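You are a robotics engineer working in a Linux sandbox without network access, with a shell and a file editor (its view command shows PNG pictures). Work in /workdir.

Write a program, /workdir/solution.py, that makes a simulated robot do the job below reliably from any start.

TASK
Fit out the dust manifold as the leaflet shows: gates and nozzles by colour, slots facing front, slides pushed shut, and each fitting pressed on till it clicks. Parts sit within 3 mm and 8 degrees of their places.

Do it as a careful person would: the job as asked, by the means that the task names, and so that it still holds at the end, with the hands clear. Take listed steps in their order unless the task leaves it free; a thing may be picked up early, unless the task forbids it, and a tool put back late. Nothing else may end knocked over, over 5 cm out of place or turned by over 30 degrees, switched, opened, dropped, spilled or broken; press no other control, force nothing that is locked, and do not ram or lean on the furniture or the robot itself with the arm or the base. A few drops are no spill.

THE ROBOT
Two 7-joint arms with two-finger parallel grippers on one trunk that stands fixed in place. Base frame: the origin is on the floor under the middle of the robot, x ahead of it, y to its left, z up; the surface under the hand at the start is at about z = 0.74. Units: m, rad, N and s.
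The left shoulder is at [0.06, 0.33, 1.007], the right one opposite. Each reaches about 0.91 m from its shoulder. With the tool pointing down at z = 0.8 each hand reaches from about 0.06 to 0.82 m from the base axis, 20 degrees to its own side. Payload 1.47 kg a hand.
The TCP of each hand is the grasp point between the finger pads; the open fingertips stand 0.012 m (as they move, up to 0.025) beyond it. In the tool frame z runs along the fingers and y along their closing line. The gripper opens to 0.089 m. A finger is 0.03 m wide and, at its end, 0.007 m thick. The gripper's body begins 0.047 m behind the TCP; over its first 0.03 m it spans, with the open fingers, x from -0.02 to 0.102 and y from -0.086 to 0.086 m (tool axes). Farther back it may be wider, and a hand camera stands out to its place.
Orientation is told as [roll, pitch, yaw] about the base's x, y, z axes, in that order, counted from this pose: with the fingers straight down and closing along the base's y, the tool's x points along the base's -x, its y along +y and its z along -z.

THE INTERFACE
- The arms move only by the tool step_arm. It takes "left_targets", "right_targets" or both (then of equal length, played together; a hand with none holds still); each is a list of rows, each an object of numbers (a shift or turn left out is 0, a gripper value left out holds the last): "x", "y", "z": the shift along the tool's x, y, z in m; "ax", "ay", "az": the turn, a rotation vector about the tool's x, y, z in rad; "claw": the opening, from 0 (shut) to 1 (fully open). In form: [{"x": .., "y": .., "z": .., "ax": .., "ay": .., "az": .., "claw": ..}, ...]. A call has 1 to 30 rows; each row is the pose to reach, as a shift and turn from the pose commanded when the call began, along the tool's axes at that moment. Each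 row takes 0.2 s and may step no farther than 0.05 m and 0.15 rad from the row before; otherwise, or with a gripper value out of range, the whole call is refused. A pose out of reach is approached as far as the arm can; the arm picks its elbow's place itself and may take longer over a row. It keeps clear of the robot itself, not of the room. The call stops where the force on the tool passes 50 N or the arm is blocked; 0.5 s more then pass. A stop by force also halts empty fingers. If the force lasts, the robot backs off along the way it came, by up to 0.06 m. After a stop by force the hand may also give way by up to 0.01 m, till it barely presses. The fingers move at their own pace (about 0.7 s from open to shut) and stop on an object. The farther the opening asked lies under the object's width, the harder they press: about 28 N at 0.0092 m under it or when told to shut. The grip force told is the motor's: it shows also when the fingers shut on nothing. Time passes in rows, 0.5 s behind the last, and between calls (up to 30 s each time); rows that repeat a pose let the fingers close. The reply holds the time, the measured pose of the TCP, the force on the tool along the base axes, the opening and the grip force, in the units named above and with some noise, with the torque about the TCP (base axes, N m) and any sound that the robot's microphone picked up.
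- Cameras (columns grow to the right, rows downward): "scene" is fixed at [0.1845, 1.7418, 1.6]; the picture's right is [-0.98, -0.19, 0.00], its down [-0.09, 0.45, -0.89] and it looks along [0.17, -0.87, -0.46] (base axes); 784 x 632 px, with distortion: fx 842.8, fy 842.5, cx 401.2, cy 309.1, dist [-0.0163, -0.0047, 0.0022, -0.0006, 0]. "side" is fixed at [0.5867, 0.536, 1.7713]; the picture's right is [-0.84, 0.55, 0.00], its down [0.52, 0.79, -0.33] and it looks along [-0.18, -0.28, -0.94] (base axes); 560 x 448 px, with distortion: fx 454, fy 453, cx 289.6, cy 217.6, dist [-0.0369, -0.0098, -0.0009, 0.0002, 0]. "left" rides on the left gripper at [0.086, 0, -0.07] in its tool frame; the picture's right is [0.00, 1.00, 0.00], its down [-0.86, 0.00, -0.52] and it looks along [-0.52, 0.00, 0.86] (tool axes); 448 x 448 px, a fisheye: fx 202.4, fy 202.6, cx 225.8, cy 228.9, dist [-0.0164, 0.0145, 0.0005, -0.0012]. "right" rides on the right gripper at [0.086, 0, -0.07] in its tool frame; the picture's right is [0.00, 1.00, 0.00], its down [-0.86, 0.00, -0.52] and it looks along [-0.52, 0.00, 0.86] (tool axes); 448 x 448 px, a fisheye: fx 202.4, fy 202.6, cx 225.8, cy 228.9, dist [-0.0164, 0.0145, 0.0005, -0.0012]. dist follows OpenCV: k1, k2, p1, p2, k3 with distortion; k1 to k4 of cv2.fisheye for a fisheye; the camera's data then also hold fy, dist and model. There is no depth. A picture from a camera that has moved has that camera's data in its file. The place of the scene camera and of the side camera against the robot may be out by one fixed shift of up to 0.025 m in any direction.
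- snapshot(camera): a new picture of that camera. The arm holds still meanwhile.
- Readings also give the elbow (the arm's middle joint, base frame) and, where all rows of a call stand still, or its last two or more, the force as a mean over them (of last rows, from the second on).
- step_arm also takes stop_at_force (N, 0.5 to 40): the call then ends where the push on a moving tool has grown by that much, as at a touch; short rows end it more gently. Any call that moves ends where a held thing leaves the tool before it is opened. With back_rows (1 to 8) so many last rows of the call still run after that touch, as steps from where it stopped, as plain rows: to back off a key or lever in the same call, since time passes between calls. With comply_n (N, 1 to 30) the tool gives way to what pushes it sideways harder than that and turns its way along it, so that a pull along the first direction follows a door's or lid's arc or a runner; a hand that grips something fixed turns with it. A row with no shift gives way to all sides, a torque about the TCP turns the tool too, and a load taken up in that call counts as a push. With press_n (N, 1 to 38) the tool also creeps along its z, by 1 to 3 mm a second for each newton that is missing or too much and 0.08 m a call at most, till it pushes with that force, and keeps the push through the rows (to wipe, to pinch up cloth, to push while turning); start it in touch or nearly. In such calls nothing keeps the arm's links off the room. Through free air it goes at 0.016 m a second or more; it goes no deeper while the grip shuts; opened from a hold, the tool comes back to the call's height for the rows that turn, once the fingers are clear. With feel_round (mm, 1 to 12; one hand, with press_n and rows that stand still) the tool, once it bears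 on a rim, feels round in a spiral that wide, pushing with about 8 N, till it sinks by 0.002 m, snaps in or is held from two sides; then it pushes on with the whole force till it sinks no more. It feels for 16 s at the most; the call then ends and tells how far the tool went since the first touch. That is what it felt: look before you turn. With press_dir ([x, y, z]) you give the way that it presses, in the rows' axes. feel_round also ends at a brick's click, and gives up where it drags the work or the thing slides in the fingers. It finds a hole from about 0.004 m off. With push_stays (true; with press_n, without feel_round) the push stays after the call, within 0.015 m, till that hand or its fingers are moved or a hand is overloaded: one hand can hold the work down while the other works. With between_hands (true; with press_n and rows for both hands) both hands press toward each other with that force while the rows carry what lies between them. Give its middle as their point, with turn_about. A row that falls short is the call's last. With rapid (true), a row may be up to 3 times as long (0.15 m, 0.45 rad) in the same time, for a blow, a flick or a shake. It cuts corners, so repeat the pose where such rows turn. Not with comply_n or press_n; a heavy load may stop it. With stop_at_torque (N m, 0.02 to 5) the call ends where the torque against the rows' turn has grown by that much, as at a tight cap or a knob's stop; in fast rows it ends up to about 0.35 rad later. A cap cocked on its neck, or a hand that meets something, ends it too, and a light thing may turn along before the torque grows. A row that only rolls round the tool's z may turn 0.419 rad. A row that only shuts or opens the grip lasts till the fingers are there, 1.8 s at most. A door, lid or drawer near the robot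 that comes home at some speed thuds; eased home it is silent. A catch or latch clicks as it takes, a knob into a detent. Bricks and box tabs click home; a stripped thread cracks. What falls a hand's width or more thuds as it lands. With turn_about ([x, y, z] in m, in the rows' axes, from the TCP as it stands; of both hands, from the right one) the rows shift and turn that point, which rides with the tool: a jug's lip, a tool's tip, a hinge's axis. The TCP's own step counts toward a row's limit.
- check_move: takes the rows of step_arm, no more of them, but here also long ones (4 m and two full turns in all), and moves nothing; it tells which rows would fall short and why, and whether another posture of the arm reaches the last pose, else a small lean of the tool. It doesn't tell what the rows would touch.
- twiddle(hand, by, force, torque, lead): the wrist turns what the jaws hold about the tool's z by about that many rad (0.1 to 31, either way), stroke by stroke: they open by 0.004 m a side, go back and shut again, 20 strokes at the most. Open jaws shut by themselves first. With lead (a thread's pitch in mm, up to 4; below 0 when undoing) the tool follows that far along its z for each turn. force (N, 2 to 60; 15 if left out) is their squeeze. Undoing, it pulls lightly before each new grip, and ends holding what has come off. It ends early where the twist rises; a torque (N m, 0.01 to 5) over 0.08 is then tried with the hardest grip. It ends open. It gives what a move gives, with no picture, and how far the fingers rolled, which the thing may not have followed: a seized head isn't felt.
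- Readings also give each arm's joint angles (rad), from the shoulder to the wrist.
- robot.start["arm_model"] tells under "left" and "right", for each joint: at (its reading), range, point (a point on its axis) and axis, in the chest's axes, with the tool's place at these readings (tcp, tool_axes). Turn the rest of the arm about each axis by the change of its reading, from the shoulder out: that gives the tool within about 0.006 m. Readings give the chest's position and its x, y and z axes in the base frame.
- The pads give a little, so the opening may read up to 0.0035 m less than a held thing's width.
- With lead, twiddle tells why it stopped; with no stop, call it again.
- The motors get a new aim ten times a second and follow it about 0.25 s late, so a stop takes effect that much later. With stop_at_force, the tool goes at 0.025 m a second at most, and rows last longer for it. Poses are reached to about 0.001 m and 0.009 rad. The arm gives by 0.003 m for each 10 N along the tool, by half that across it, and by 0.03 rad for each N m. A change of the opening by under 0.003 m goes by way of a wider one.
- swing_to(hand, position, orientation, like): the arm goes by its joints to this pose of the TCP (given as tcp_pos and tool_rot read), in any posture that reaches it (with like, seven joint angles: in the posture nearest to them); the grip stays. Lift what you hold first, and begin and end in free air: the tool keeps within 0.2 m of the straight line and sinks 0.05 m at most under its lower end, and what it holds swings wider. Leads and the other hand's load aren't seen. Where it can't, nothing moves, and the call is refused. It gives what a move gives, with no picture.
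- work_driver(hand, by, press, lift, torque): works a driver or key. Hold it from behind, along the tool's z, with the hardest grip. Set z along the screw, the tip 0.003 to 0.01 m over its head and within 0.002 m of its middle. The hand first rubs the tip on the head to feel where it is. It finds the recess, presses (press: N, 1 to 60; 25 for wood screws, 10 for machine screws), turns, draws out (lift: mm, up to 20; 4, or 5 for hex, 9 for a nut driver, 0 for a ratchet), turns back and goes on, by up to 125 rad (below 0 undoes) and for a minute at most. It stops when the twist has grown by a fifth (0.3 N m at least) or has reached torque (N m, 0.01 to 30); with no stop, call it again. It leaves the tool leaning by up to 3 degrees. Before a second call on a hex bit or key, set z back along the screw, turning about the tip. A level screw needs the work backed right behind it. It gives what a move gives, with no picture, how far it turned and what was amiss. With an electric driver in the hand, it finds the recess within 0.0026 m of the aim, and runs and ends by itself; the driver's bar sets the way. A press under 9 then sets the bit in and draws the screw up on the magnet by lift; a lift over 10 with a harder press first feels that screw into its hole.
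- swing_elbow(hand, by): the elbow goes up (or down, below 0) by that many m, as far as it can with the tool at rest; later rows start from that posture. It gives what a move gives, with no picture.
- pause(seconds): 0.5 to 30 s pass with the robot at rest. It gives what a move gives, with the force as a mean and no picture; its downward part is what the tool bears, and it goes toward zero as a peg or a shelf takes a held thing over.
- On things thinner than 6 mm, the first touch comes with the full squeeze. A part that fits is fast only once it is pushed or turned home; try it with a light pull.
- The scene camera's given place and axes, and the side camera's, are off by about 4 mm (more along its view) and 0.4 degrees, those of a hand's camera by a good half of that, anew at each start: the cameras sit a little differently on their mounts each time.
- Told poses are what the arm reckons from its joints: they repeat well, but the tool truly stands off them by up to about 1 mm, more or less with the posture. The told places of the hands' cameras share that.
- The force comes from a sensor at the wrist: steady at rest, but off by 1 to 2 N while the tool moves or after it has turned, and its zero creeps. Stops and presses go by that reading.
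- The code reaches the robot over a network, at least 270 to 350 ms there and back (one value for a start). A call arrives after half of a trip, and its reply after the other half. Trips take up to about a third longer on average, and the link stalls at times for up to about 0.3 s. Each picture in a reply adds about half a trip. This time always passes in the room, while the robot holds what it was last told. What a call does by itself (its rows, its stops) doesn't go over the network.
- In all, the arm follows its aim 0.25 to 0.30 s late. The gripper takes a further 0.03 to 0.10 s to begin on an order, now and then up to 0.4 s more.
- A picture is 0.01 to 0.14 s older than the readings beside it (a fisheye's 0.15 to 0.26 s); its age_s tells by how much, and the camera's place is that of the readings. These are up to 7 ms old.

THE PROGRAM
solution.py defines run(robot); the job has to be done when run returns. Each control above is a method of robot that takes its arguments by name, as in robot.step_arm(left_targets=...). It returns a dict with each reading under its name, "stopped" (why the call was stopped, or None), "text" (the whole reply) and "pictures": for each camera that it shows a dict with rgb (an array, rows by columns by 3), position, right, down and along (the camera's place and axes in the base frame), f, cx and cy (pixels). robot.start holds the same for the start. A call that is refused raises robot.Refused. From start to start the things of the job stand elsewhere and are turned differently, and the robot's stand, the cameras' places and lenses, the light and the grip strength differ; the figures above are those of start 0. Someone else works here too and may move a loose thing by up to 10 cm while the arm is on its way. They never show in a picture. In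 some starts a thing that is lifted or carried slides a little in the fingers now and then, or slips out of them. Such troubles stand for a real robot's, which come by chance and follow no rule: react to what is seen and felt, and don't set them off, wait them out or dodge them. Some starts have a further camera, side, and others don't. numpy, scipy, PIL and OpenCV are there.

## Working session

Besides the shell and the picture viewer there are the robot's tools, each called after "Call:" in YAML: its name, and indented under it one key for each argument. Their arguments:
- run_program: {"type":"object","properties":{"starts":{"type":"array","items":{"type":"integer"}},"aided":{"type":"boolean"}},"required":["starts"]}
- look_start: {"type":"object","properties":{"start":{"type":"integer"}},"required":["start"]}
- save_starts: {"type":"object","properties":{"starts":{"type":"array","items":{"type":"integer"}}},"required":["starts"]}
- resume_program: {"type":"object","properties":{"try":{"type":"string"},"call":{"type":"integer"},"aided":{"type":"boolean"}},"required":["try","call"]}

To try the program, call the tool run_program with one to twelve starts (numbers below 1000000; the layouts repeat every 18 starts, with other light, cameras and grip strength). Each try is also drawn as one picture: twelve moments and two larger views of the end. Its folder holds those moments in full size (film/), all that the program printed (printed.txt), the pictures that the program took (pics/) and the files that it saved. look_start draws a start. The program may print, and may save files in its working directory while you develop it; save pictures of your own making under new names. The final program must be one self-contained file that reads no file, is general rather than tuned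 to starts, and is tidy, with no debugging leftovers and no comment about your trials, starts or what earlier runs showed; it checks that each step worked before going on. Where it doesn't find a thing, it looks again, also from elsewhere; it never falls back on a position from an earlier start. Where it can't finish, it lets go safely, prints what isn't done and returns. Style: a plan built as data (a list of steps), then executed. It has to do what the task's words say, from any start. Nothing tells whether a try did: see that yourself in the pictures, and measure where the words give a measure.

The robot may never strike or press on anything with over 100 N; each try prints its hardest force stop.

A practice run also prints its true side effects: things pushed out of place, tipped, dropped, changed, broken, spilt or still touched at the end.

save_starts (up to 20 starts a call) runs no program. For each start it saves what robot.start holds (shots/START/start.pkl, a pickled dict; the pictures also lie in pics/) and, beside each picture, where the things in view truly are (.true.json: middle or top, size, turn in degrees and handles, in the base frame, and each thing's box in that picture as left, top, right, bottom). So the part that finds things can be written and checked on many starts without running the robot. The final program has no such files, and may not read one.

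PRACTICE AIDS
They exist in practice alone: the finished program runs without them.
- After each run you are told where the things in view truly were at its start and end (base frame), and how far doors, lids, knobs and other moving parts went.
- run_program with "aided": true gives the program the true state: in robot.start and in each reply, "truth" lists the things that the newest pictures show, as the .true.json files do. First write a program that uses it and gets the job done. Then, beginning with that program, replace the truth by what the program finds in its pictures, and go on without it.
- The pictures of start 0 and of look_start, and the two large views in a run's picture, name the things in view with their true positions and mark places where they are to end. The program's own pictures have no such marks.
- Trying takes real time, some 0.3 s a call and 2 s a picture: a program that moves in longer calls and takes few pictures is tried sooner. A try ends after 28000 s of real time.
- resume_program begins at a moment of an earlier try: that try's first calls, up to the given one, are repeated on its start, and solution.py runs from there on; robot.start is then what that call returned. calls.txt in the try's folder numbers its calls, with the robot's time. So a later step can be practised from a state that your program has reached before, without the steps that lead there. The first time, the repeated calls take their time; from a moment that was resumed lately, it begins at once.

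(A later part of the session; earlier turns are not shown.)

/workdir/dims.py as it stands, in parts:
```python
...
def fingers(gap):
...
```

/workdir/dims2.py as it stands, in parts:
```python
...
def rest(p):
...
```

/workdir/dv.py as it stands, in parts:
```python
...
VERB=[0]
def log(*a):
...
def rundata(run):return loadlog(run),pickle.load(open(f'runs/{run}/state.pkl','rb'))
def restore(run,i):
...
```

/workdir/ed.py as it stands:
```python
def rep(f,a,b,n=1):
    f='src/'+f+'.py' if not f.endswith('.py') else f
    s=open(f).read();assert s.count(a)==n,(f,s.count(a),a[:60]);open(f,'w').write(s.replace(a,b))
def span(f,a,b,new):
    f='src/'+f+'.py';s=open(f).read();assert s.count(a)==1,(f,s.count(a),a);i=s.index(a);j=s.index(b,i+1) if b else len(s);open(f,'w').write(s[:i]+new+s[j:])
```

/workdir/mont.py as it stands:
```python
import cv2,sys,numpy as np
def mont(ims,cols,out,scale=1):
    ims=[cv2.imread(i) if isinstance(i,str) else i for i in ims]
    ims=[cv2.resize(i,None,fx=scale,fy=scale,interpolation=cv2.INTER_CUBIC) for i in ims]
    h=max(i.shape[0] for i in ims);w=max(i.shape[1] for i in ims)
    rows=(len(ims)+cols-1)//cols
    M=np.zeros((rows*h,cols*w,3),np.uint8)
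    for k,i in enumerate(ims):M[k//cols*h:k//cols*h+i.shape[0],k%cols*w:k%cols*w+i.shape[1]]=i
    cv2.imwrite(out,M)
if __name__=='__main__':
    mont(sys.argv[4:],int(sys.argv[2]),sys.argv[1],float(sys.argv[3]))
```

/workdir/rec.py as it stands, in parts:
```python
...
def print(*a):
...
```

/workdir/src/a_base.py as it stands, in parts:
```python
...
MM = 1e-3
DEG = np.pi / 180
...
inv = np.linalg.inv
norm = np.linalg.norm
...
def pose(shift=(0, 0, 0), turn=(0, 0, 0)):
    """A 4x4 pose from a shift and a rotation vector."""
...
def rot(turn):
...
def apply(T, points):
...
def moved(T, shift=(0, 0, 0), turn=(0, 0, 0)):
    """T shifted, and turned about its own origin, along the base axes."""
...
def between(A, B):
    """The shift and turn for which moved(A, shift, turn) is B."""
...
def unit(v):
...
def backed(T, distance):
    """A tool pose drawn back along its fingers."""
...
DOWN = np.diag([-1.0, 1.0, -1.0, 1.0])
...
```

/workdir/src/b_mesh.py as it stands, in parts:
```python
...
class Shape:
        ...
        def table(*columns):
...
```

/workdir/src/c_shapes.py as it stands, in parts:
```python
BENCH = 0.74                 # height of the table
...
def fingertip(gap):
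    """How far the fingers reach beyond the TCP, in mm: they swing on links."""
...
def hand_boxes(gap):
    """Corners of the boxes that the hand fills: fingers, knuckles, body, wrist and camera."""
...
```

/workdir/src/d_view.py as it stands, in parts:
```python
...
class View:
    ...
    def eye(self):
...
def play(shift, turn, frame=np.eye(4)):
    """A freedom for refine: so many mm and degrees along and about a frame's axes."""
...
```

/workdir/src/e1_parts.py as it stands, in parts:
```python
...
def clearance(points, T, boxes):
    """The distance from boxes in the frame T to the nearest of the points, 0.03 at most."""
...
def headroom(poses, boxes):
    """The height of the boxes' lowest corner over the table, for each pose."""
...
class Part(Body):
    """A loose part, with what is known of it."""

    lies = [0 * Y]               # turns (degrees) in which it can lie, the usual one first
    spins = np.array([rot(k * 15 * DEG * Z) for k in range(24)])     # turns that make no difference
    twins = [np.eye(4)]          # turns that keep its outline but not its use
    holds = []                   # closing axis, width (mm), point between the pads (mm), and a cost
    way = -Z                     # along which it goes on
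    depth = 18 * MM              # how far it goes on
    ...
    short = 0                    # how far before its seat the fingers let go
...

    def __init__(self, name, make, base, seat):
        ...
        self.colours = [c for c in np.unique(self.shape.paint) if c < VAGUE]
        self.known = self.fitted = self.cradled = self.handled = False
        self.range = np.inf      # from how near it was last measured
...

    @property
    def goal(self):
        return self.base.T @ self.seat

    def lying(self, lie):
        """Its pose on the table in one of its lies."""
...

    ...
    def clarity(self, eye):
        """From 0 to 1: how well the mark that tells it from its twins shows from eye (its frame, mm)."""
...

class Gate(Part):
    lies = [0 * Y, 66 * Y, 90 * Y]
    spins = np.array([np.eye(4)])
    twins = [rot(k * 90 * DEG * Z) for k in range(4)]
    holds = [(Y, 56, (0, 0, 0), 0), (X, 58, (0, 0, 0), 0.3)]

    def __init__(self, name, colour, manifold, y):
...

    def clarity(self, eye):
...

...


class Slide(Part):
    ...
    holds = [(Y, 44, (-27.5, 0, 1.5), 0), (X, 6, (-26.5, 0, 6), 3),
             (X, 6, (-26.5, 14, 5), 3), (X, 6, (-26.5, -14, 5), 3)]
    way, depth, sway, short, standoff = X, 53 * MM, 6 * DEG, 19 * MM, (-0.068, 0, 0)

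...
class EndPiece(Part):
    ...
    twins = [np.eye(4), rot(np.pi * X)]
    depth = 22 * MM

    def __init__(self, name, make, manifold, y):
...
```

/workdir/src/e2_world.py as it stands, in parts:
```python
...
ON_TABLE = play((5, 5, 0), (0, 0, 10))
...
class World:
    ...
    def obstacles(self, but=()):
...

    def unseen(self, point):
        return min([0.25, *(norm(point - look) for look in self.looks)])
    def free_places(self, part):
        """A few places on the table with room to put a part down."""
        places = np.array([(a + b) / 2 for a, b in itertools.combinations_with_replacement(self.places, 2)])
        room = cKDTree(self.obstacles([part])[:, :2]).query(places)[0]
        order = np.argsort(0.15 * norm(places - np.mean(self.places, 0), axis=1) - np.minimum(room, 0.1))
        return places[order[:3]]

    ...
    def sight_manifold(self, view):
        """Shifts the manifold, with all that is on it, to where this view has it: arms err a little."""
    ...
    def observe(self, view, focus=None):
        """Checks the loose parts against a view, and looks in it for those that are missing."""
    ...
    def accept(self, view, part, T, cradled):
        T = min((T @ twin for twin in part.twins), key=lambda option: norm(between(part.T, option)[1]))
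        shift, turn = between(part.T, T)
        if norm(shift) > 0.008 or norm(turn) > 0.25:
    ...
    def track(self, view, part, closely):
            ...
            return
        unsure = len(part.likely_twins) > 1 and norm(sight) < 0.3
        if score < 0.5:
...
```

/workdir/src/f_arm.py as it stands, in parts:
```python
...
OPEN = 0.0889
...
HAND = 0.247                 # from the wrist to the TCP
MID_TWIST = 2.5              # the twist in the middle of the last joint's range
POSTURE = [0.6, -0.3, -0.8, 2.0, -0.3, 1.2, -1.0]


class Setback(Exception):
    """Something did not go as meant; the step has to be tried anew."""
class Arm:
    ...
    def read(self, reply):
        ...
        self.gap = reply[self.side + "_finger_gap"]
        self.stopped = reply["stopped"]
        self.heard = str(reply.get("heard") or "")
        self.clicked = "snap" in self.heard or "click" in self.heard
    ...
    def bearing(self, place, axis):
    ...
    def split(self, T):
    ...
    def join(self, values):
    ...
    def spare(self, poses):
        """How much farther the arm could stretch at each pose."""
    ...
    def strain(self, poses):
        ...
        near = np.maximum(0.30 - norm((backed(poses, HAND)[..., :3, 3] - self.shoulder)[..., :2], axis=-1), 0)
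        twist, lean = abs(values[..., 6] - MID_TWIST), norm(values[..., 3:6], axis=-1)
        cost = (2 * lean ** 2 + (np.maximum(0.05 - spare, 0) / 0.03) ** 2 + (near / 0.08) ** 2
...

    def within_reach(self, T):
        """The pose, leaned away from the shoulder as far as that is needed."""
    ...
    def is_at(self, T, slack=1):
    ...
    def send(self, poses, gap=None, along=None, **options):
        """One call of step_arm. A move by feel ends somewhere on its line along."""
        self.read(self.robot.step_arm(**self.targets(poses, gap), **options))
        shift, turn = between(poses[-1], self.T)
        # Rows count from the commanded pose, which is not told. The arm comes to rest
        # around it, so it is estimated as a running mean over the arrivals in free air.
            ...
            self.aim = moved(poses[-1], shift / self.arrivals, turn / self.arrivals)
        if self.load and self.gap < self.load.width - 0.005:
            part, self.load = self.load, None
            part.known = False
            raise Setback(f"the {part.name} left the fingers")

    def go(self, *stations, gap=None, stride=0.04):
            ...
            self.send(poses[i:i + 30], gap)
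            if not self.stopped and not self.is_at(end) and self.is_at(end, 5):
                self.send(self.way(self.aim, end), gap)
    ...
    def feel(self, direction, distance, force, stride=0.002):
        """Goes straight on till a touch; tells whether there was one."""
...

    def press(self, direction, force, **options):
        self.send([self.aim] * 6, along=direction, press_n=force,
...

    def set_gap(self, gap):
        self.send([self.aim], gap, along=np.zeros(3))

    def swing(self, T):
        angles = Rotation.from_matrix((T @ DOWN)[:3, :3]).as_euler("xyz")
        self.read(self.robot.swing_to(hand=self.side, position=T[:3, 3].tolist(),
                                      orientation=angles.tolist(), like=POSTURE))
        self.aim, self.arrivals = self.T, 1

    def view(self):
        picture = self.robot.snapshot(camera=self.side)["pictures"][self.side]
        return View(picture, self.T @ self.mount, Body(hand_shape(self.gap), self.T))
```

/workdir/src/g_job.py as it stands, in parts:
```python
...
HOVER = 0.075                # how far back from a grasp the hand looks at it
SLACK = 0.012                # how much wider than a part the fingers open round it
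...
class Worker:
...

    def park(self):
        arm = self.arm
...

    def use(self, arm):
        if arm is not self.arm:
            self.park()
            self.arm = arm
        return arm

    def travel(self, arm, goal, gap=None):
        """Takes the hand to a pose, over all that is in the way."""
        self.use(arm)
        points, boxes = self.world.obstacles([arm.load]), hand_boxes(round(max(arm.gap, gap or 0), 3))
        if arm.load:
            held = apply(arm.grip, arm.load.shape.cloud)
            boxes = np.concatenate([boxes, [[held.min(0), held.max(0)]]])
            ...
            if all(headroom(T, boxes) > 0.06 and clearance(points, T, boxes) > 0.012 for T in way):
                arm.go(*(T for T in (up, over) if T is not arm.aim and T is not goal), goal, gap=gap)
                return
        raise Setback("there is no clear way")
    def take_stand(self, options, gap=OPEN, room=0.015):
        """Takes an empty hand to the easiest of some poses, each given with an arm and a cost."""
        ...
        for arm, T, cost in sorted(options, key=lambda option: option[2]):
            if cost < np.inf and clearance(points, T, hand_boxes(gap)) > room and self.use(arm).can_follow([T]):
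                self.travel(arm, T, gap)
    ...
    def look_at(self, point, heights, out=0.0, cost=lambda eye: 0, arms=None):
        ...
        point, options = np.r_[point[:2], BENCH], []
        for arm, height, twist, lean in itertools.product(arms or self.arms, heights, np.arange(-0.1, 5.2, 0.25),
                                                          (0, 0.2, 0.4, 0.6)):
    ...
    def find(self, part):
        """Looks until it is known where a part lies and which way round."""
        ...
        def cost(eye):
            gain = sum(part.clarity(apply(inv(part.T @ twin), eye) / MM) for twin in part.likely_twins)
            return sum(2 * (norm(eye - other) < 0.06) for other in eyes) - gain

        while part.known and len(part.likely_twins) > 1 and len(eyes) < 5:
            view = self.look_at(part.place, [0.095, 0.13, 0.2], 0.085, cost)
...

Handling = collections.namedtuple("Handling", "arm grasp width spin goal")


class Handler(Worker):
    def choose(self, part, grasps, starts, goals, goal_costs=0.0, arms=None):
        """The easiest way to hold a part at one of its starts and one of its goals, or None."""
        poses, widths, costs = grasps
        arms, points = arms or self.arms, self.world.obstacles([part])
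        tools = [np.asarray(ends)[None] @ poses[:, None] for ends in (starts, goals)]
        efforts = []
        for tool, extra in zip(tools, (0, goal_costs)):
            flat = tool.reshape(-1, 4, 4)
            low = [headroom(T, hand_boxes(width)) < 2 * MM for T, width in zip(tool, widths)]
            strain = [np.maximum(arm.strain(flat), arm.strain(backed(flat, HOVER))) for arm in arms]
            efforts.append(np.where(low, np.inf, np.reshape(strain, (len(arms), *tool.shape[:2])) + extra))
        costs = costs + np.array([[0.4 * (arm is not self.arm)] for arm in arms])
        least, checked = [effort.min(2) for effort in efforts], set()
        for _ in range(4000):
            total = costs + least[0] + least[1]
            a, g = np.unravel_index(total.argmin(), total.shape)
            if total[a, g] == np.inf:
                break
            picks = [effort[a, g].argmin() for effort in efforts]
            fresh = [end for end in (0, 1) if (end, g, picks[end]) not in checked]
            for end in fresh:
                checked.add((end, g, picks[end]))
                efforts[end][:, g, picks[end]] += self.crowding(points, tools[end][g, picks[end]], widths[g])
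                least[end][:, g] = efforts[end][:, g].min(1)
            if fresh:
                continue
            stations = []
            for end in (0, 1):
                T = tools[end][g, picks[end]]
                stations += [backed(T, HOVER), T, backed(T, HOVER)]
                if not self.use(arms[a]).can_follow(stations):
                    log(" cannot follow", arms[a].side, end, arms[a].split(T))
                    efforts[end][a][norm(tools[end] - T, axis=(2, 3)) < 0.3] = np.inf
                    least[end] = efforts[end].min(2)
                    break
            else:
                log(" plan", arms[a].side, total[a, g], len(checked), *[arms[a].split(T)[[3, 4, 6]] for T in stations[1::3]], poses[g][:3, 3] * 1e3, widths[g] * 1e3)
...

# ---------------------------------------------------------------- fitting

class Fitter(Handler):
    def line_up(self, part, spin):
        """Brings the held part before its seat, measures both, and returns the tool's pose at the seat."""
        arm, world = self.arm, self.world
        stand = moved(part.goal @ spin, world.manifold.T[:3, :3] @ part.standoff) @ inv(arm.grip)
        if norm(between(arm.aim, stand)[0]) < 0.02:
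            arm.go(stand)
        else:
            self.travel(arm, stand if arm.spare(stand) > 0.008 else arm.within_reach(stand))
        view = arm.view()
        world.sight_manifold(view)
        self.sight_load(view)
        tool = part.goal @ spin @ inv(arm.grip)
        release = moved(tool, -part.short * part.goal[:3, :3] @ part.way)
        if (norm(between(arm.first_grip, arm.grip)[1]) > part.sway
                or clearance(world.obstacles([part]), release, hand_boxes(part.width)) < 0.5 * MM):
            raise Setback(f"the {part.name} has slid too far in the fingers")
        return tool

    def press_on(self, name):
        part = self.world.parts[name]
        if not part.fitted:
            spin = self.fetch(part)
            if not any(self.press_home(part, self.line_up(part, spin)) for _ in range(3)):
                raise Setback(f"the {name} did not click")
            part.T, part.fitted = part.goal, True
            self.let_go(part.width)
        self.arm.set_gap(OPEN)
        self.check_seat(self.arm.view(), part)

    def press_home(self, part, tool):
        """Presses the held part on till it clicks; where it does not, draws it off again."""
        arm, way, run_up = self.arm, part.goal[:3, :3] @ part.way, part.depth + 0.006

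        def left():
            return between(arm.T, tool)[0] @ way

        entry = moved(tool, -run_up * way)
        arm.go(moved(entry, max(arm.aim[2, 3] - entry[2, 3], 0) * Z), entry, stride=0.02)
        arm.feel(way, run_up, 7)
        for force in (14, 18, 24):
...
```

```bash
cd /workdir && python - <<'E'
from ed import *
# ---- arm
rep('f_arm','MID_TWIST = 2.5              # the twist in the middle of the last joint\'s range\nPOSTURE = [0.6, -0.3, -0.8, 2.0, -0.3, 1.2, -1.0]\n','MID_TWIST = 2.9              # twists count from half a turn below this to half a turn above\n')
rep('f_arm','''        self.stopped = reply["stopped"]
''','''        self.swivel = abs(reply[self.side + "_joint angles"][2])     # 0 with the elbow at its highest
        self.stopped = reply["stopped"]
''')
span('f_arm','        twist, lean = abs(','    def within_reach','''        twist, lean = abs(values[..., 6] - np.pi), norm(values[..., 3:6], axis=-1)
        cost = (2 * lean ** 2 + (np.maximum(0.05 - spare, 0) / 0.03) ** 2 + (near / 0.08) ** 2
                + (np.maximum(twist - 2.8, 0) / 0.25) ** 2 + 0.05 * abs(values[..., 6] - self.split(self.aim)[6]))
        return np.where((spare < 0.008) | (twist > 3.25) | (lean > 1.1) | (near > 0.15), np.inf, cost)

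''')
span('f_arm','        shift, turn = between(poses[-1], self.T)\n        # Rows','        if self.load and self.gap','''        self.aim = poses[-1]
        shift, turn = between(self.aim, self.T)
        # Rows count from the commanded pose, which is not told. The arm comes to rest
        # around it, so it is estimated as a running mean over the arrivals in free air.
        if "measured one" in str(self.stopped):
            self.aim, self.arrivals = self.T, 1
        elif along is not None:
            self.aim = moved(self.aim, along * (shift @ along) * bool(self.stopped))
        elif self.is_at(self.aim, 3):
            self.arrivals = min(self.arrivals + 1, 6) if self.is_at(self.aim) else 1
            self.aim = moved(self.aim, shift / self.arrivals, turn / self.arrivals)
''')
rep('f_arm','not self.is_at(end) and self.is_at(end, 5)','not self.is_at(end) and self.is_at(end, 3)')
span('f_arm','    def press(','    def set_gap','''    def feel_round(self, direction, force):
        """Feels round for an opening, and pushes into it."""
        self.send([self.aim] * 6, along=direction, press_n=force, feel_round=4,
                  press_dir=(direction @ self.aim[:3, :3]).tolist())

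''')
span('f_arm','    def swing(','    def view','''    def swing(self, T):
        """Goes to a pose by the joints, into the posture with the elbow up."""
        angles = Rotation.from_matrix((T @ DOWN)[:3, :3]).as_euler("xyz")
        out = norm((T[:3, 3] - self.shoulder)[:2])
        posture = [-self.sign * self.bearing(T[:3, 3], T[:3, 2]), 4 * (out - 0.5), 0, 2, 0, 1.3, self.split(T)[6] - np.pi]
        self.read(self.robot.swing_to(hand=self.side, position=T[:3, 3].tolist(),
                                      orientation=angles.tolist(), like=list(map(float, posture))))
        self.aim, self.arrivals = (T, 2) if self.is_at(T) else (self.T, 1)

    def raise_elbow(self):
        """Left to itself the elbow drifts sideways, till the shoulder runs into its stop."""
        if 0.5 < self.swivel < 1.5:
            with contextlib.suppress(self.robot.Refused):
                self.read(self.robot.swing_elbow(hand=self.side, by=0.15))

''')
# ---- parts
rep('e1_parts','''    holds = []                   # closing''','''    flips = [np.eye(4)]          # turns that keep its whole look but not its use
    tips = (0, -22, 22)          # degrees off a lie from which it settles into that lie
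    leeway = 2.5 * MM            # how far the fingers' gap may be off its width
    holds = []                   # closing''')
rep('e1_parts','''    holds = [(Y, 56, (0, 0, 0), 0), (X, 58, (0, 0, 0), 0.3)]
''','''    flips = [np.eye(4), rot(np.pi * X)]
    leeway = 1.2 * MM
    holds = [(Y, 56, (0, 0, 0), 0), (X, 58, (0, 0, 0), 0.3)]
''')
rep('e1_parts','''(X, 6, (-26.5, 14, 5), 3), (X, 6, (-26.5, -14, 5), 3)]''','''(X, 6, (-26.5, 14, 5), 3), (X, 6, (-26.5, -14, 5), 3), (Y, 44, (15, 0, -10), 3)]''')
rep('e1_parts','(-0.068, 0, 0)','(-0.085, 0, 0.035)')
rep('e1_parts','''    depth = 22 * MM
''','''    tips = (0,)
    depth = 22 * MM
''')
rep('e1_parts','self.known = self.fitted = self.cradled = self.handled = False','self.known = self.fitted = self.cradled = self.handled = self.fell = False')
rep('f_arm','''            part.known = False
''','''            part.known, part.fell = False, True
''')
span('e1_parts','    @property\n    def likely_twins','\n\nclass Gate','''    @property
    def sure(self):
        """Whether its mark has been seen, and in one place only."""
        return len(self.twins) == 1 or self.votes[0] > max(0.25, self.votes[1:].max() + 0.7)
''')
rep('e2_world','unsure = len(part.likely_twins) > 1 and','unsure = not part.sure and')
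rep('e2_world','''        T = min((T @ twin for twin in part.twins), key=lambda option: norm(between(part.T, option)[1]))
''','''        T = min((T @ flip @ twin for flip in part.flips for twin in part.twins),
                key=lambda option: norm(between(part.T, option)[1]))
''')
rep('e2_world','''        order = np.argsort(0.15 * norm(places - np.mean(self.places, 0), axis=1) - np.minimum(room, 0.1))
        return places[order[:3]]''','''        away = 0.15 * norm(places - np.mean(self.places, 0), axis=1) + 0.05 * norm(places - part.place[:2], axis=1)
        places = places[np.argsort(away - np.minimum(room, 0.1))]
        return [places[0], *places[norm(places - places[0], axis=1) > 0.12][:1]]''')
rep('e2_world','"""A few places on','"""Two places on')
# ---- job
span('g_job','    def park(','    def use(','''    def rise(self, place):
        """Lifts the hand over a place on the table, high enough to swing the arm; returns that pose."""
        arm = self.arm
        T = arm.join(np.r_[place[:2], BENCH + 0.26, 0, 0, 0, np.clip(arm.split(arm.aim)[6], 0.4, 4.5)])
        T = arm.within_reach(T)
        try:
            self.travel(arm, T)
        except Setback:
            if arm.T[2, 3] < BENCH + 0.2:
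                raise
        return T

    def park(self):
        arm = self.arm
        if arm and not arm.is_at(arm.parking):
            self.rise(arm.shoulder + 0.4 * unit((arm.aim[:3, 3] - arm.shoulder) * (1, 1, 0)))
            arm.swing(arm.parking)
        self.arm = None

''')
rep('g_job','''            self.arm = arm
        return arm
''','''            self.arm = arm

    def can_follow(self, arm, stations):
        if arm.swivel > 1.5 and not arm.load:
            self.park()
        self.use(arm)
        arm.raise_elbow()
        return arm.can_follow(stations)
''')
rep('g_job','''        self.use(arm)
        points, boxes''','''        self.use(arm)
        arm.raise_elbow()
        points, boxes''')
rep('g_job','self.use(arm).can_follow([T])','self.can_follow(arm, [T])')
rep('g_job','''T is not goal), goal, gap=gap)''','''T is not goal), goal,
                       gap=gap, stride=0.025 if arm.load else 0.04)''')
rep('g_job','np.arange(-0.1, 5.2, 0.25)','np.arange(0.2, 6.1, 0.25)')
rep('g_job','''            gain = sum(part.clarity(apply(inv(part.T @ twin), eye) / MM) for twin in part.likely_twins)
''','''            gain = sum(part.clarity(apply(inv(part.T @ twin), eye) / MM) * 4 ** (votes - part.votes[0])
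                       for twin, votes in zip(part.twins, part.votes))
''')
rep('g_job','while part.known and len(part.likely_twins) > 1 and len(eyes) < 5:','while part.known and not part.sure and len(eyes) < 6:')
span('g_job','Handling = collections','# ---------------------------------------------------------------- fitting','''Handling = collections.namedtuple("Handling", "arm grasp width spin goal")


def crowding(points, T, width):
    """The cost of how near the hand comes to things as it takes or leaves a part."""
    room = 0.03
    for back, gap in ((0, width + SLACK), (0, width), (0.03, width + SLACK), (HOVER, OPEN)):
        room = min(room, clearance(points, backed(T, back), hand_boxes(gap)) + 1.5 * MM * (gap == width))
        if room < 2 * MM:
            return np.inf
    body_room = clearance(points, T, hand_boxes(width)[8:])
    return 6 * max(1 - room / 0.008, 0) ** 2 + 3 * max(1 - body_room / 0.02, 0) ** 2


def efforts(arms, grasps, ends):
    """The tool poses (by grasp and end) that hold a part at some poses, and each arm's strain there."""
    tools = np.asarray(ends)[None] @ grasps[0][:, None]
    low = np.array([headroom(T, hand_boxes(width)) < 1.5 * MM for T, width in zip(tools, grasps[1])])
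    fit = ~low & (tools[..., 2, 2] < -0.4)
    strain = np.full((len(arms), *fit.shape), np.inf)
    for row, arm in zip(strain, arms if fit.any() else []):
        row[fit] = np.maximum(arm.strain(tools[fit]), arm.strain(backed(tools[fit], HOVER)))
    return tools, strain


class Handler(Worker):
    def choose(self, part, grasps, starts, goals, goal_costs=0.0, arms=None):
        """The easiest way to hold a part at one of its starts and one of its goals, or None."""
        poses, widths, costs = grasps
        arms, points = arms or self.arms, self.world.obstacles([part])
        tools, strains = zip(efforts(arms, grasps, starts), efforts(arms, grasps, goals))
        strains[1][:] += goal_costs
        costs = costs + np.array([[0.4 * (arm is not self.arm)] for arm in arms])
        least, checked = [strain.min(2) for strain in strains], set()
        for _ in range(8000):
            total = costs + least[0] + least[1]
            a, g = np.unravel_index(total.argmin(), total.shape)
            if total[a, g] == np.inf:
                break
            picks = [strain[a, g].argmin() for strain in strains]
            fresh = [end for end in (0, 1) if (end, g, picks[end]) not in checked]
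            for end in fresh:
                checked.add((end, g, picks[end]))
                strains[end][:, g, picks[end]] += crowding(points, tools[end][g, picks[end]], widths[g])
                least[end][:, g] = strains[end][:, g].min(1)
            if fresh:
                continue
            stations = []
            for end in (1,) if arms[a].load else (0, 1):
                T = tools[end][g, picks[end]]
                stations += [backed(T, HOVER), T, backed(T, HOVER)]
                if not self.can_follow(arms[a], stations):
                    log(" cannot follow", arms[a].side, end, arms[a].split(T))
                    strains[end][a][norm(tools[end] - T, axis=(2, 3)) < 0.3] = np.inf
                    least[end] = strains[end].min(2)
                    break
            else:
                log(" plan", arms[a].side, total[a, g], len(checked), *[arms[a].split(t[g, j])[[3, 4, 6]] for t, j in zip(tools, picks)], poses[g][:3, 3] * 1e3, widths[g] * 1e3)
                return Handling(arms[a], poses[g], widths[g], inv(part.T) @ starts[picks[0]], picks[1])
        return None

    def table_goals(self, part):
        """Poses to let a part go in over the table, those it then settles in, and the cost of going on from there."""
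        releases, rests, costs = [], [], []
        for place, lie, flip, twin, yaw in itertools.product(
                self.world.free_places(part), part.lies, part.flips, part.twins, range(0, 360, 30)):
            spot = pose(np.r_[place, 0], yaw * DEG * Z)
            rests.append(spot @ part.lying(lie) @ flip @ twin)
            releases.append([*(spot @ part.lying(lie + tip * (unit(lie) if lie[0] else Y)) @ flip @ twin
                               for tip in part.tips), moved(rests[-1], 6 * MM * Z)])
            tilt = np.arccos(np.clip(rests[-1][2, :3] @ part.goal[2, :3], -1, 1)) if not part.rest else 1 - rests[-1][2, 2]
            costs.append(25 + 8 * tilt)
        points, (_, widths, grasp_costs) = self.world.obstacles([part]), part.grasps
        tools, at_seat = efforts(self.arms, part.grasps, part.release @ part.spins[::2])
        for g, j in np.argwhere(at_seat.min(0) < np.inf):
            at_seat[:, g, j] += crowding(points, tools[g, j], widths[g])
        onward = efforts(self.arms, part.grasps, rests)[1] + (at_seat.min(2) + grasp_costs)[..., None]
        ways = len(releases[0])
        costs = np.minimum(costs, onward.min((0, 1)))[:, None] + 3 * (np.arange(ways) > 0)
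        return np.concatenate(releases), np.repeat(rests, ways, 0), costs.ravel()

    def fetch(self, part):
        """Takes a part so that it can be fitted; returns the spin in which it is to go on its seat."""
        for _ in range(6):
            self.find(part)
            direct = self.choose(part, part.grasps, part.T @ part.spins, part.release @ part.spins)
            if direct:
                if self.pick(part, direct):
                    return part.spins[direct.goal]
            elif not any(self.lay_anew(other) for other in self.world.neighbours(part)):
                part.known = False
                raise Setback(f"no hand can take the {part.name}")
        raise Setback(f"the {part.name} could not be taken")

    def lay_anew(self, part):
        """Moves a part to a free place and a better lie; tells whether a hand could go for it."""
        releases, rests, costs = self.table_goals(part)
        handling = self.choose(part, part.grasps, part.T @ part.spins, releases, costs)
        if handling and self.pick(part, handling):
            self.put_down(releases[handling.goal], rests[handling.goal])
        return bool(handling)

    def pick(self, part, handling):
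        """Takes a part and lifts it, unless it turns out not to lie as planned."""
        arm, grasp, width, spin, _ = handling
        planned = part.T @ spin
        self.travel(arm, backed(planned @ grasp, HOVER), OPEN)
        self.world.observe(arm.view(), part)
        T = part.T @ spin
        if len(part.spins) > 1:
            T = T @ rot(between(T, planned)[1] @ T[:3, 2] * Z)
        shift, turn = between(planned, T)
        if not part.known or norm(shift) > 0.006 or norm(turn) > 0.15 or not self.take_hold(part, T, grasp, width):
            return False
        part.handled, part.cradled = True, False
        arm.go(moved(arm.aim, 0.03 * Z), stride=0.01)
        return True

    def take_hold(self, part, T, grasp, width):
        """Goes in from the hover and grips a part that has the pose T; backs off where it is not as thought."""
        arm, tool = self.arm, T @ grasp
        arm.go(backed(tool, 0.045), gap=width + SLACK, stride=0.015)
        arm.feel(tool[:3, 2], 0.045, 7, 0.005)
        score, seen = self.world.judge(arm.view(), part, T, ON_TABLE / 5, part.cradled, (5, 3, 2))
        log(" at grasp", part.name, score, between(T, seen)[0] * 1e3, between(T, seen)[1][2] / DEG, arm.stopped)
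        if not arm.is_at(tool, 1.2) or score < 0.4 or norm(between(T, seen)[0]) > 0.005:
            arm.go(backed(arm.aim, 0.05), stride=0.02)
            part.known = False
            return False
        arm.set_gap(0)
        if abs(arm.gap - width) > part.leeway:
            log("gap", arm.gap * 1e3)
            self.let_go(max(width, arm.gap))
            part.known, part.votes[:] = False, 0
            return False
        # The pads centre the part and square it; it keeps its place and its turn between them.
        shift, turn = between(inv(grasp), inv(arm.T) @ T)
        arm.grip = arm.first_grip = moved(inv(grasp), shift * (1, 0, 1), turn * Y)
        arm.load, part.width = part, width
        return True

    def let_go(self, width):
        arm = self.arm
        arm.load = None
        arm.set_gap(width + SLACK)
        arm.go(backed(arm.aim, HOVER), stride=0.02)

    def sight_load(self, view, doubt=0.11):
        """Measures how the part sits in the fingers. That it has slid has to fit better by doubt."""
        arm, part, judge = self.arm, self.arm.load, self.world.judge
        taken, axis = arm.T @ arm.first_grip, arm.T[:3, 1]
        score, T = judge(view, part, taken, play((0.6, 0.2, 0.3), (0.3, 0.4, 0.3), arm.T), radii=(3, 2))
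        slips = np.array([np.r_[-4 * MM * Z, 0 * Z], 0.15 * np.r_[np.cross(axis, taken[:3, 3] - apply(arm.T, 0.015 * Z)), axis]])
        freedom = np.r_[slips, play((0.4, 0.2, 0), (0, 0, 0), arm.T)[:2]]
        starts = [moved(taken, *(x @ slips).reshape(2, 3)) for x in np.array(
            [(0, 0), (1.5, 0), (-1, 0), (0.5, 1.2), (0.5, -1.2), (0, 2.4), (0, -2.4), (0, 4), (0, -4)])]
        better, slid = max((judge(view, part, start, freedom, radii=(6, 3, 2)) for start in starts), key=lambda fit: fit[0])
        log(" held", *(x for s, U in ((score, T), (better, slid)) for x in (s, *(v * k for v, k in zip(between(arm.first_grip, inv(arm.T) @ U), (1e3, 1 / DEG))))))
        part.T = slid if better > score + doubt else T
        arm.grip = inv(arm.T) @ part.T
        return max(score, better)

    def put_down(self, release, rest):
        """Sets the held part on the table."""
        arm, part = self.arm, self.arm.load
        self.travel(arm, moved(release, 0.06 * Z) @ inv(arm.grip))
        arm.feel(-Z, 0.066, 4, 0.004)
        part.T, part.known = rest, False
        self.let_go(part.width)

    def recover(self):
        """After a setback: sets down what the hand holds, and parks it."""
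        arm = self.arm
        for last_resort in (False, True):
            with contextlib.suppress(Setback, self.robot.Refused):
                if part := arm and arm.load:
                    place = self.world.free_places(part)[0]
                    if last_resort or arm.swivel > 1.5 or not arm.is_at(arm.aim):
                        arm.swing(self.rise(place))
                    releases, rests, costs = self.table_goals(part)
                    grasps = inv(arm.grip)[None], [part.width], np.zeros(1)
                    handling = not last_resort and self.choose(part, grasps, [arm.parking @ arm.grip], releases, costs, [arm])
                    lowered = moved(part.T, np.r_[place - part.place[:2], BENCH - apply(part.T, part.shape.cloud)[:, 2].min()])
                    if arm.load:
                        self.put_down(*((releases[handling.goal], rests[handling.goal]) if handling else [lowered] * 2))
                self.park()


''')
span('g_job','class Fitter(',None,'''class Fitter(Handler):
    def line_up(self, part, spin, doubt=0.11):
        """Brings the held part before its seat, measures both, and returns the tool's pose at the seat."""
        arm, world = self.arm, self.world
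        stand = moved(part.goal @ spin, world.manifold.T[:3, :3] @ part.standoff) @ inv(arm.grip)
        self.travel(arm, stand if arm.spare(stand) > 0.008 else arm.within_reach(stand))
        view = arm.view()
        world.sight_manifold(view)
        score = self.sight_load(view, doubt)
        release = part.release @ spin @ inv(arm.grip)
        if (score < 0.45 or norm(between(arm.first_grip, arm.grip)[1]) > part.sway
                or clearance(world.obstacles([part]), release, hand_boxes(part.width)) < 0.3 * MM):
            raise Setback(f"the {part.name} has slid too far in the fingers")
        return part.goal @ spin @ inv(arm.grip)

    def approach(self, entry):
        """From where the part was measured to just before its seat: across, then down."""
        arm = self.arm
        arm.go(moved(entry, max(arm.aim[2, 3] - entry[2, 3], 0) * Z), entry, stride=0.02)

    def press_on(self, name):
        part = self.world.parts[name]
        if not part.fitted:
            spin = self.fetch(part)
            if not any(self.press_home(part, self.line_up(part, spin, doubt)) for doubt in (0.11, 0.03, 0.25)):
                raise Setback(f"the {name} did not click")
            part.T, part.fitted = part.goal, True
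            self.let_go(part.width)
        self.check_seat(part)

    def press_home(self, part, tool):
        """Presses the held part on till it clicks; where it does not, draws it off again."""
        arm, way, run_up = self.arm, part.goal[:3, :3] @ part.way, part.depth + 0.008

        def left():
            return between(arm.T, tool)[0] @ way

        self.approach(moved(tool, -run_up * way))
        arm.feel(way, run_up, 7)
        log(" left", between(arm.T, tool)[0] * 1e3, arm.heard)
        if left() > CATCH and not arm.clicked:
            arm.feel_round(way, 12)
            log(" round", between(arm.T, tool)[0] * 1e3, arm.heard, str(arm.stopped)[30:60])
        for force in (13, 19, 25):
            if not arm.clicked and (left() < CATCH or not arm.stopped):
                arm.feel(way, max(left(), 0) + 0.003 + force * GIVE, force, 0.0012)
                log(" press", force, left() * 1e3, arm.heard)
        if arm.clicked:
            return True
        home = left() < 2.5 * MM
        if home:
            arm.feel(way, 0.006, 3)
            if arm.feel(-way, 0.006, 7, 0.001) and left() < 3.5 * MM:
                return True
        for _ in range(3):
            if left() < run_up - 0.003:
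                arm.feel(-way, run_up - left(), 25)
        if home and len(part.twins) > 1:
            arm.grip, part.votes[:] = arm.grip @ part.flips[-1 if part.fell else 0], 0
            raise Setback(f"the {part.name} went on without a click: it may be the wrong way round")
        return False

    def slide_in(self, name):
        part = self.world.parts[name]
        if not part.fitted:
            tool = self.line_up(part, self.fetch(part))
            tries = (0, 0), (0, 1.2), (0, -1.2), (1.2, 0), (-1.2, 0), (0, 2.4), (0, -2.4), (0, 3.6)
            if not any(self.enter_slot(part, moved(tool, (0, y * MM, z * MM))) for y, z in tries):
                raise Setback(f"the {name} did not go into its slot")
            part.T, part.fitted = part.goal @ pose(between(part.goal, part.T)[0] @ part.goal[:3, 0] * X), True
            self.let_go(part.width)
        self.push_shut(part)
        self.check_seat(part)

    def enter_slot(self, part, tool):
        """Feeds the held slide into its slot; where it does not go in, draws it back."""
        arm, way, run_up = self.arm, part.goal[:3, 0], part.depth + 0.006

        def left():
            return between(arm.T, tool)[0] @ way

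        self.approach(moved(tool, -run_up * way))
        arm.feel(way, 0.013, 3.5, 0.001)
        log(" enter", between(arm.T, tool)[0] * 1e3, between(arm.T, tool)[1] / DEG, bool(arm.stopped))
        for _ in range(2):
            if part.short + 0.003 < left() < part.depth - 0.004:
                arm.feel(way, left() - part.short, 6)
        if left() < part.short + 0.008:
            return True
        arm.go(moved(arm.aim, (between(arm.aim, tool)[0] @ way - run_up) * way), stride=0.005)
        return False

    def push_shut(self, part):
        """Pushes a slide's tab against its gate with the fingertips."""
        gap, way = 0.016, part.goal[:3, 0]
        run_up = between(part.T, part.goal)[0] @ way + 0.014
        tab, corner = pose((-29.5 * MM - run_up, 0, -6 * MM)), pose(np.array([15.5, 0, -fingertip(gap)]) * MM)
        poses = [part.goal @ tab @ rot(-lean * Y) @ DOWN @ corner for lean in np.arange(0.1, 0.8, 0.1)]
        self.take_stand([(arm, T, arm.strain(backed(moved(T, run_up * way), 0.05)))
                         for arm in self.arms for T in poses], gap, 0.005)
        arm = self.arm
        start = arm.aim
        for force in (6, 8, 11):
            left = run_up - between(start, arm.T)[0] @ way
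            if left > 0.8 * MM:
                arm.feel(way, left + 0.004, force, 0.0015)
        log(" pushed", (run_up - between(start, arm.T)[0] @ way) * 1e3)
        part.T = part.goal
        arm.go(moved(arm.aim, -0.008 * way))
        arm.go(backed(arm.aim, 0.05), gap=OPEN)

    def check_seat(self, part):
        """Measures a part that has been put on, and objects if it is not at its seat."""
        self.arm.set_gap(OPEN)
        view = self.arm.view()
        part.fitted = False
        self.world.sight_manifold(view)
        freedom = play(0.5 + 3 * abs(part.way), (0.2, 0.2, 3), part.goal)
        score, T = self.world.judge(view, part, part.goal, freedom)
        shift, turn = between(part.goal, T)
        log("SEATED", part.name, score, shift * 1e3, turn / DEG)
        part.known = part.fitted = score > 0.5
        if not part.fitted:
            raise Setback(f"the {part.name} is not on its seat")
        part.T = moved(part.goal, turn=turn * Z * isinstance(part, Gate))


''')
rep('g_job','''# ---------------------------------------------------------------- fitting
''','''# ---------------------------------------------------------------- fitting

CATCH = 7.5 * MM             # a fitting meets its catch within this of its seat
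GIVE = 0.3 * MM              # how far the arm gives for each newton

''')
rep('e1_parts','''    def lying(self, lie):''','''    @property
    def release(self):
        return self.goal @ pose(-self.short * self.way)

    def lying(self, lie):''')
rep('e2_world','''    def unseen(self''','''    def neighbours(self, part):
        """The part itself, then the loose parts close to it."""
        near = {other: norm(other.place - part.place) for other in self.parts.values() if other.known and not other.fitted}
        return sorted((other for other in near if near[other] < 0.1), key=near.get)

    def unseen(self''')
E
cat > t9.py <<'E'
# regrasp chains from every lie
from dv import *
VERB[0]=int(sys.argv[3]) if len(sys.argv)>3 else 0
run=sys.argv[1];L,S=rundata(run);rs=np.random.default_rng(1)
for n in sys.argv[2].split(','):
    i=max(i for i,s in S.items() if not s['parts'][n][4]);F,v,tr=restore(run,i);p=F.world.parts[n];p0=p.place.copy()
    for a in F.arms:a.swivel=0
    for lie,flip in itertools.product(p.lies,p.twins if p.rest else p.flips):
        p.T=pose(p0*(1,1,0),rs.uniform(0,6.3)*Z)@p.lying(lie)@flip;t=time.time();out=[];keep=p.rest and p.rest.T
        if p.rest:p.rest.T=np.eye(4)
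        for k in range(4):
            out.append('%.0f'%(np.arccos(np.clip(p.T[2,2],-1,1))/DEG))
            h=F.choose(p,p.grasps,p.T@p.spins,p.release@p.spins)
            if h:out.append('OK w%.0f'%(h.width*1e3));break
            r,s,c=F.table_goals(p);h=F.choose(p,p.grasps,p.T@p.spins,r,c)
            if not h:out.append('STUCK');break
            out.append('(w%.0f rel%.0f c%.0f)'%(h.width*1e3,np.arccos(np.clip(r[h.goal][2,2],-1,1))/DEG,c[h.goal]));p.T=s[h.goal]
        print(n,lie,*out,'%.0fs'%(time.time()-t),flush=True)
E
export OMP_NUM_THREADS=1; python t9.py 008_start9 "yellow gate,yellow gate's slide,end cap" > v/o1 & python t9.py 008_start9 "yellow nozzle,hose cuff"; wait; cat v/o1
```

```text
yellow nozzle [0. 0. 0.] 0 OK w48 1s
yellow nozzle [  0.   102.15   0.  ] 102 OK w48 1s
yellow nozzle [  0. 180.   0.] 180 (w48 rel102 c5) 102 OK w48 21s
hose cuff [ 0. 90.  0.] 90 OK w54 2s
hose cuff [ 0. 90.  0.] 90 OK w54 1s
hose cuff [0. 0. 0.] 0 OK w54 0s
hose cuff [0. 0. 0.] 180 (w54 rel90 c1) 90 OK w54 19s
yellow gate [0. 0. 0.] 0 OK w58 1s
yellow gate [0. 0. 0.] 180 (w56 rel90 c4) 90 OK w56 10s
yellow gate [ 0. 66.  0.] 66 OK w56 0s
yellow gate [ 0. 66.  0.] 114 OK w56 0s
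yellow gate [ 0. 90.  0.] 90 OK w56 0s
yellow gate [ 0. 90.  0.] 90 (w56 rel66 c3) 66 OK w56 10s
yellow gate's slide [0. 0. 0.] 0 OK w44 1s
yellow gate's slide [ -0. -90.  -0.] 90 (w44 rel90 c38) 90 (w44 rel22 c4) 0 OK w44 10s
yellow gate's slide [  -0. -159.   -0.] 159 (w44 rel112 c41) 90 (w44 rel22 c4) 0 OK w44 10s
yellow gate's slide [90.  0.  0.] 90 OK w6 0s
yellow gate's slide [-90.  -0.  -0.] 90 (w6 rel90 c7) 90 OK w6 4s
end cap [ 0. 90.  0.] 90 OK w54 4s
end cap [ 0. 90.  0.] 90 OK w54 2s
end cap [0. 0. 0.] 0 OK w54 0s
end cap [0. 0. 0.] 180 (w54 rel90 c1) 90 OK w54 11s
```

```bash
cd /workdir && ls -la && wc -l src/*.py && cat build.py && cat src/a_base.py
```

```text
total 260
drwxr-xr-x  8 agent agent  4096 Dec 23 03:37 .
drwxr-xr-x 22 root  root   4096 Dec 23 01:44 ..
-rw-r--r--  1 agent agent  1421 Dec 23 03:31 b1.py
-rw-r--r--  1 agent agent  1619 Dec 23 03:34 b2.py
-rw-r--r--  1 agent agent   421 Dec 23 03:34 b2s.py
-rw-r--r--  1 agent agent   462 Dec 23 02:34 build.py
-rw-r--r--  1 agent agent  1734 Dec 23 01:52 cam0.py
-rw-r--r--  1 agent agent   586 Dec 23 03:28 ch.py
-rw-r--r--  1 agent agent   839 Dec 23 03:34 cw.py
-rw-r--r--  1 agent agent  2175 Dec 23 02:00 d1.py
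-rw-r--r--  1 agent agent  2103 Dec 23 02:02 d2.py
-rw-r--r--  1 agent agent   448 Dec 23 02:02 d3.py
-rw-r--r--  1 agent agent  6586 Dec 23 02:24 d_view_old.py
-rw-r--r--  1 agent agent  7732 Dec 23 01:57 dims.py
-rw-r--r--  1 agent agent  8627 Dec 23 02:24 dims2.py
-rw-r--r--  1 agent agent  2820 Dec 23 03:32 dv.py
-rw-r--r--  1 agent agent   350 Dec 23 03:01 ed.py
-rw-r--r--  1 agent agent  1259 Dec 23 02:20 ex1.py
-rw-r--r--  1 agent agent   465 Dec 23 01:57 ld.py
-rw-r--r--  1 agent agent   413 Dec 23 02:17 ld2.py
-rw-r--r--  1 agent agent  1168 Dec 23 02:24 lg.py
-rw-r--r--  1 agent agent  2533 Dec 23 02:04 lib0.py
-rw-r--r--  1 agent agent   570 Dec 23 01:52 mont.py
drwxr-xr-x  2 agent agent  4096 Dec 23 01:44 pics
-rw-r--r--  1 agent agent  1973 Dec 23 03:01 rec.py
drwxr-xr-x 33 agent agent  4096 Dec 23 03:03 runs
drwxr-xr-x 20 agent agent  4096 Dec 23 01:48 shots
-rw-r--r--  1 agent agent  1007 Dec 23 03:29 sl.py
-rw-r--r--  1 agent agent 78052 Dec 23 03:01 solution.py
drwxr-xr-x  2 agent agent  4096 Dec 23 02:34 src
drwxr-xr-x  3 agent agent  4096 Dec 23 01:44 start0
-rw-r--r--  1 agent agent   699 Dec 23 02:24 t1.py
-rw-r--r--  1 agent agent  2249 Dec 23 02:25 t2.py
-rw-r--r--  1 agent agent  1351 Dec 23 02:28 t3.py
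-rw-r--r--  1 agent agent  1416 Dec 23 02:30 t4.py
-rw-r--r--  1 agent agent  1904 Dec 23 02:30 t5.py
-rw-r--r--  1 agent agent   638 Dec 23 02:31 t6.py
-rw-r--r--  1 agent agent  1568 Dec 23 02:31 t7.py
-rw-r--r--  1 agent agent   779 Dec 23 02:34 t8.py
-rw-r--r--  1 agent agent  1105 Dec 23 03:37 t9.py
-rw-r--r--  1 agent agent   303 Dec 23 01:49 tr.py
drwxr-xr-x  2 agent agent  4096 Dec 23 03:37 v
   77 src/a_base.py
   69 src/b_mesh.py
  103 src/c_shapes.py
  266 src/d_view.py
  203 src/e1_parts.py
  233 src/e2_world.py
  174 src/f_arm.py
  485 src/g_job.py
   37 src/h_plan.py
 1647 total
import glob,sys,re,ast
s=''.join(open(f).read() for f in sorted(glob.glob('src/*.py')))
if sys.argv[1]=='dev':s+=''.join(open(f).read() for f in sys.argv[2:])+open('rec.py').read()
else:
    s=re.sub(r'\n *if [^\n]*:\n +log\([^\n]*\)(?=\n( *)\S|\n\n)',lambda m:'' if m.group(1) is None or len(m.group(1))<=len(re.match(r'\n( *)',m.group(0)).group(1)) else m.group(0),s)
    s=re.sub(r'\n +log\([^\n]*\)(?=\n)','',s)
ast.parse(s);open('solution.py','w').write(s)
"""Fits out the dust manifold: gates, slides, nozzles, end cap and hose cuff."""
import collections
import contextlib
import functools
import itertools

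import cv2
import numpy as np
from scipy.ndimage import gaussian_filter1d
from scipy.spatial import ConvexHull, cKDTree
from scipy.spatial.transform import Rotation

MM = 1e-3
DEG = np.pi / 180
X, Y, Z = np.eye(3)
inv = np.linalg.inv
norm = np.linalg.norm


# ---------------------------------------------------------------- poses

def pose(shift=(0, 0, 0), turn=(0, 0, 0)):
    """A 4x4 pose from a shift and a rotation vector."""
    T = np.eye(4)
    T[:3, :3] = Rotation.from_rotvec(turn).as_matrix()
    T[:3, 3] = shift
    return T


def rot(turn):
    return pose(turn=turn)


def apply(T, points):
    return np.asarray(points) @ T[:3, :3].T + T[:3, 3]


def moved(T, shift=(0, 0, 0), turn=(0, 0, 0)):
    """T shifted, and turned about its own origin, along the base axes."""
    out = pose(T[:3, 3] + shift, turn)
    out[:3, :3] = out[:3, :3] @ T[:3, :3]
    return out


def between(A, B):
    """The shift and turn for which moved(A, shift, turn) is B."""
    return B[:3, 3] - A[:3, 3], Rotation.from_matrix(B[:3, :3] @ A[:3, :3].T).as_rotvec()


def unit(v):
    return v / (norm(v, axis=-1, keepdims=True) + 1e-12)


def wrap(angle):
    return (angle + np.pi) % (2 * np.pi) - np.pi


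def heading(v):
    return np.arctan2(v[1], v[0])


def grid(x, y, z):
    return np.stack(np.broadcast_arrays(x, y, z), -1)


def backed(T, distance):
    """A tool pose drawn back along its fingers."""
    return T @ pose(-distance * Z)


DOWN = np.diag([-1.0, 1.0, -1.0, 1.0])


def tool_pose(reply, side):
    turn = Rotation.from_euler("xyz", reply[side + "_tool_rot"]).as_rotvec()
    return pose(reply[side + "_tcp_pos"], turn) @ DOWN
```

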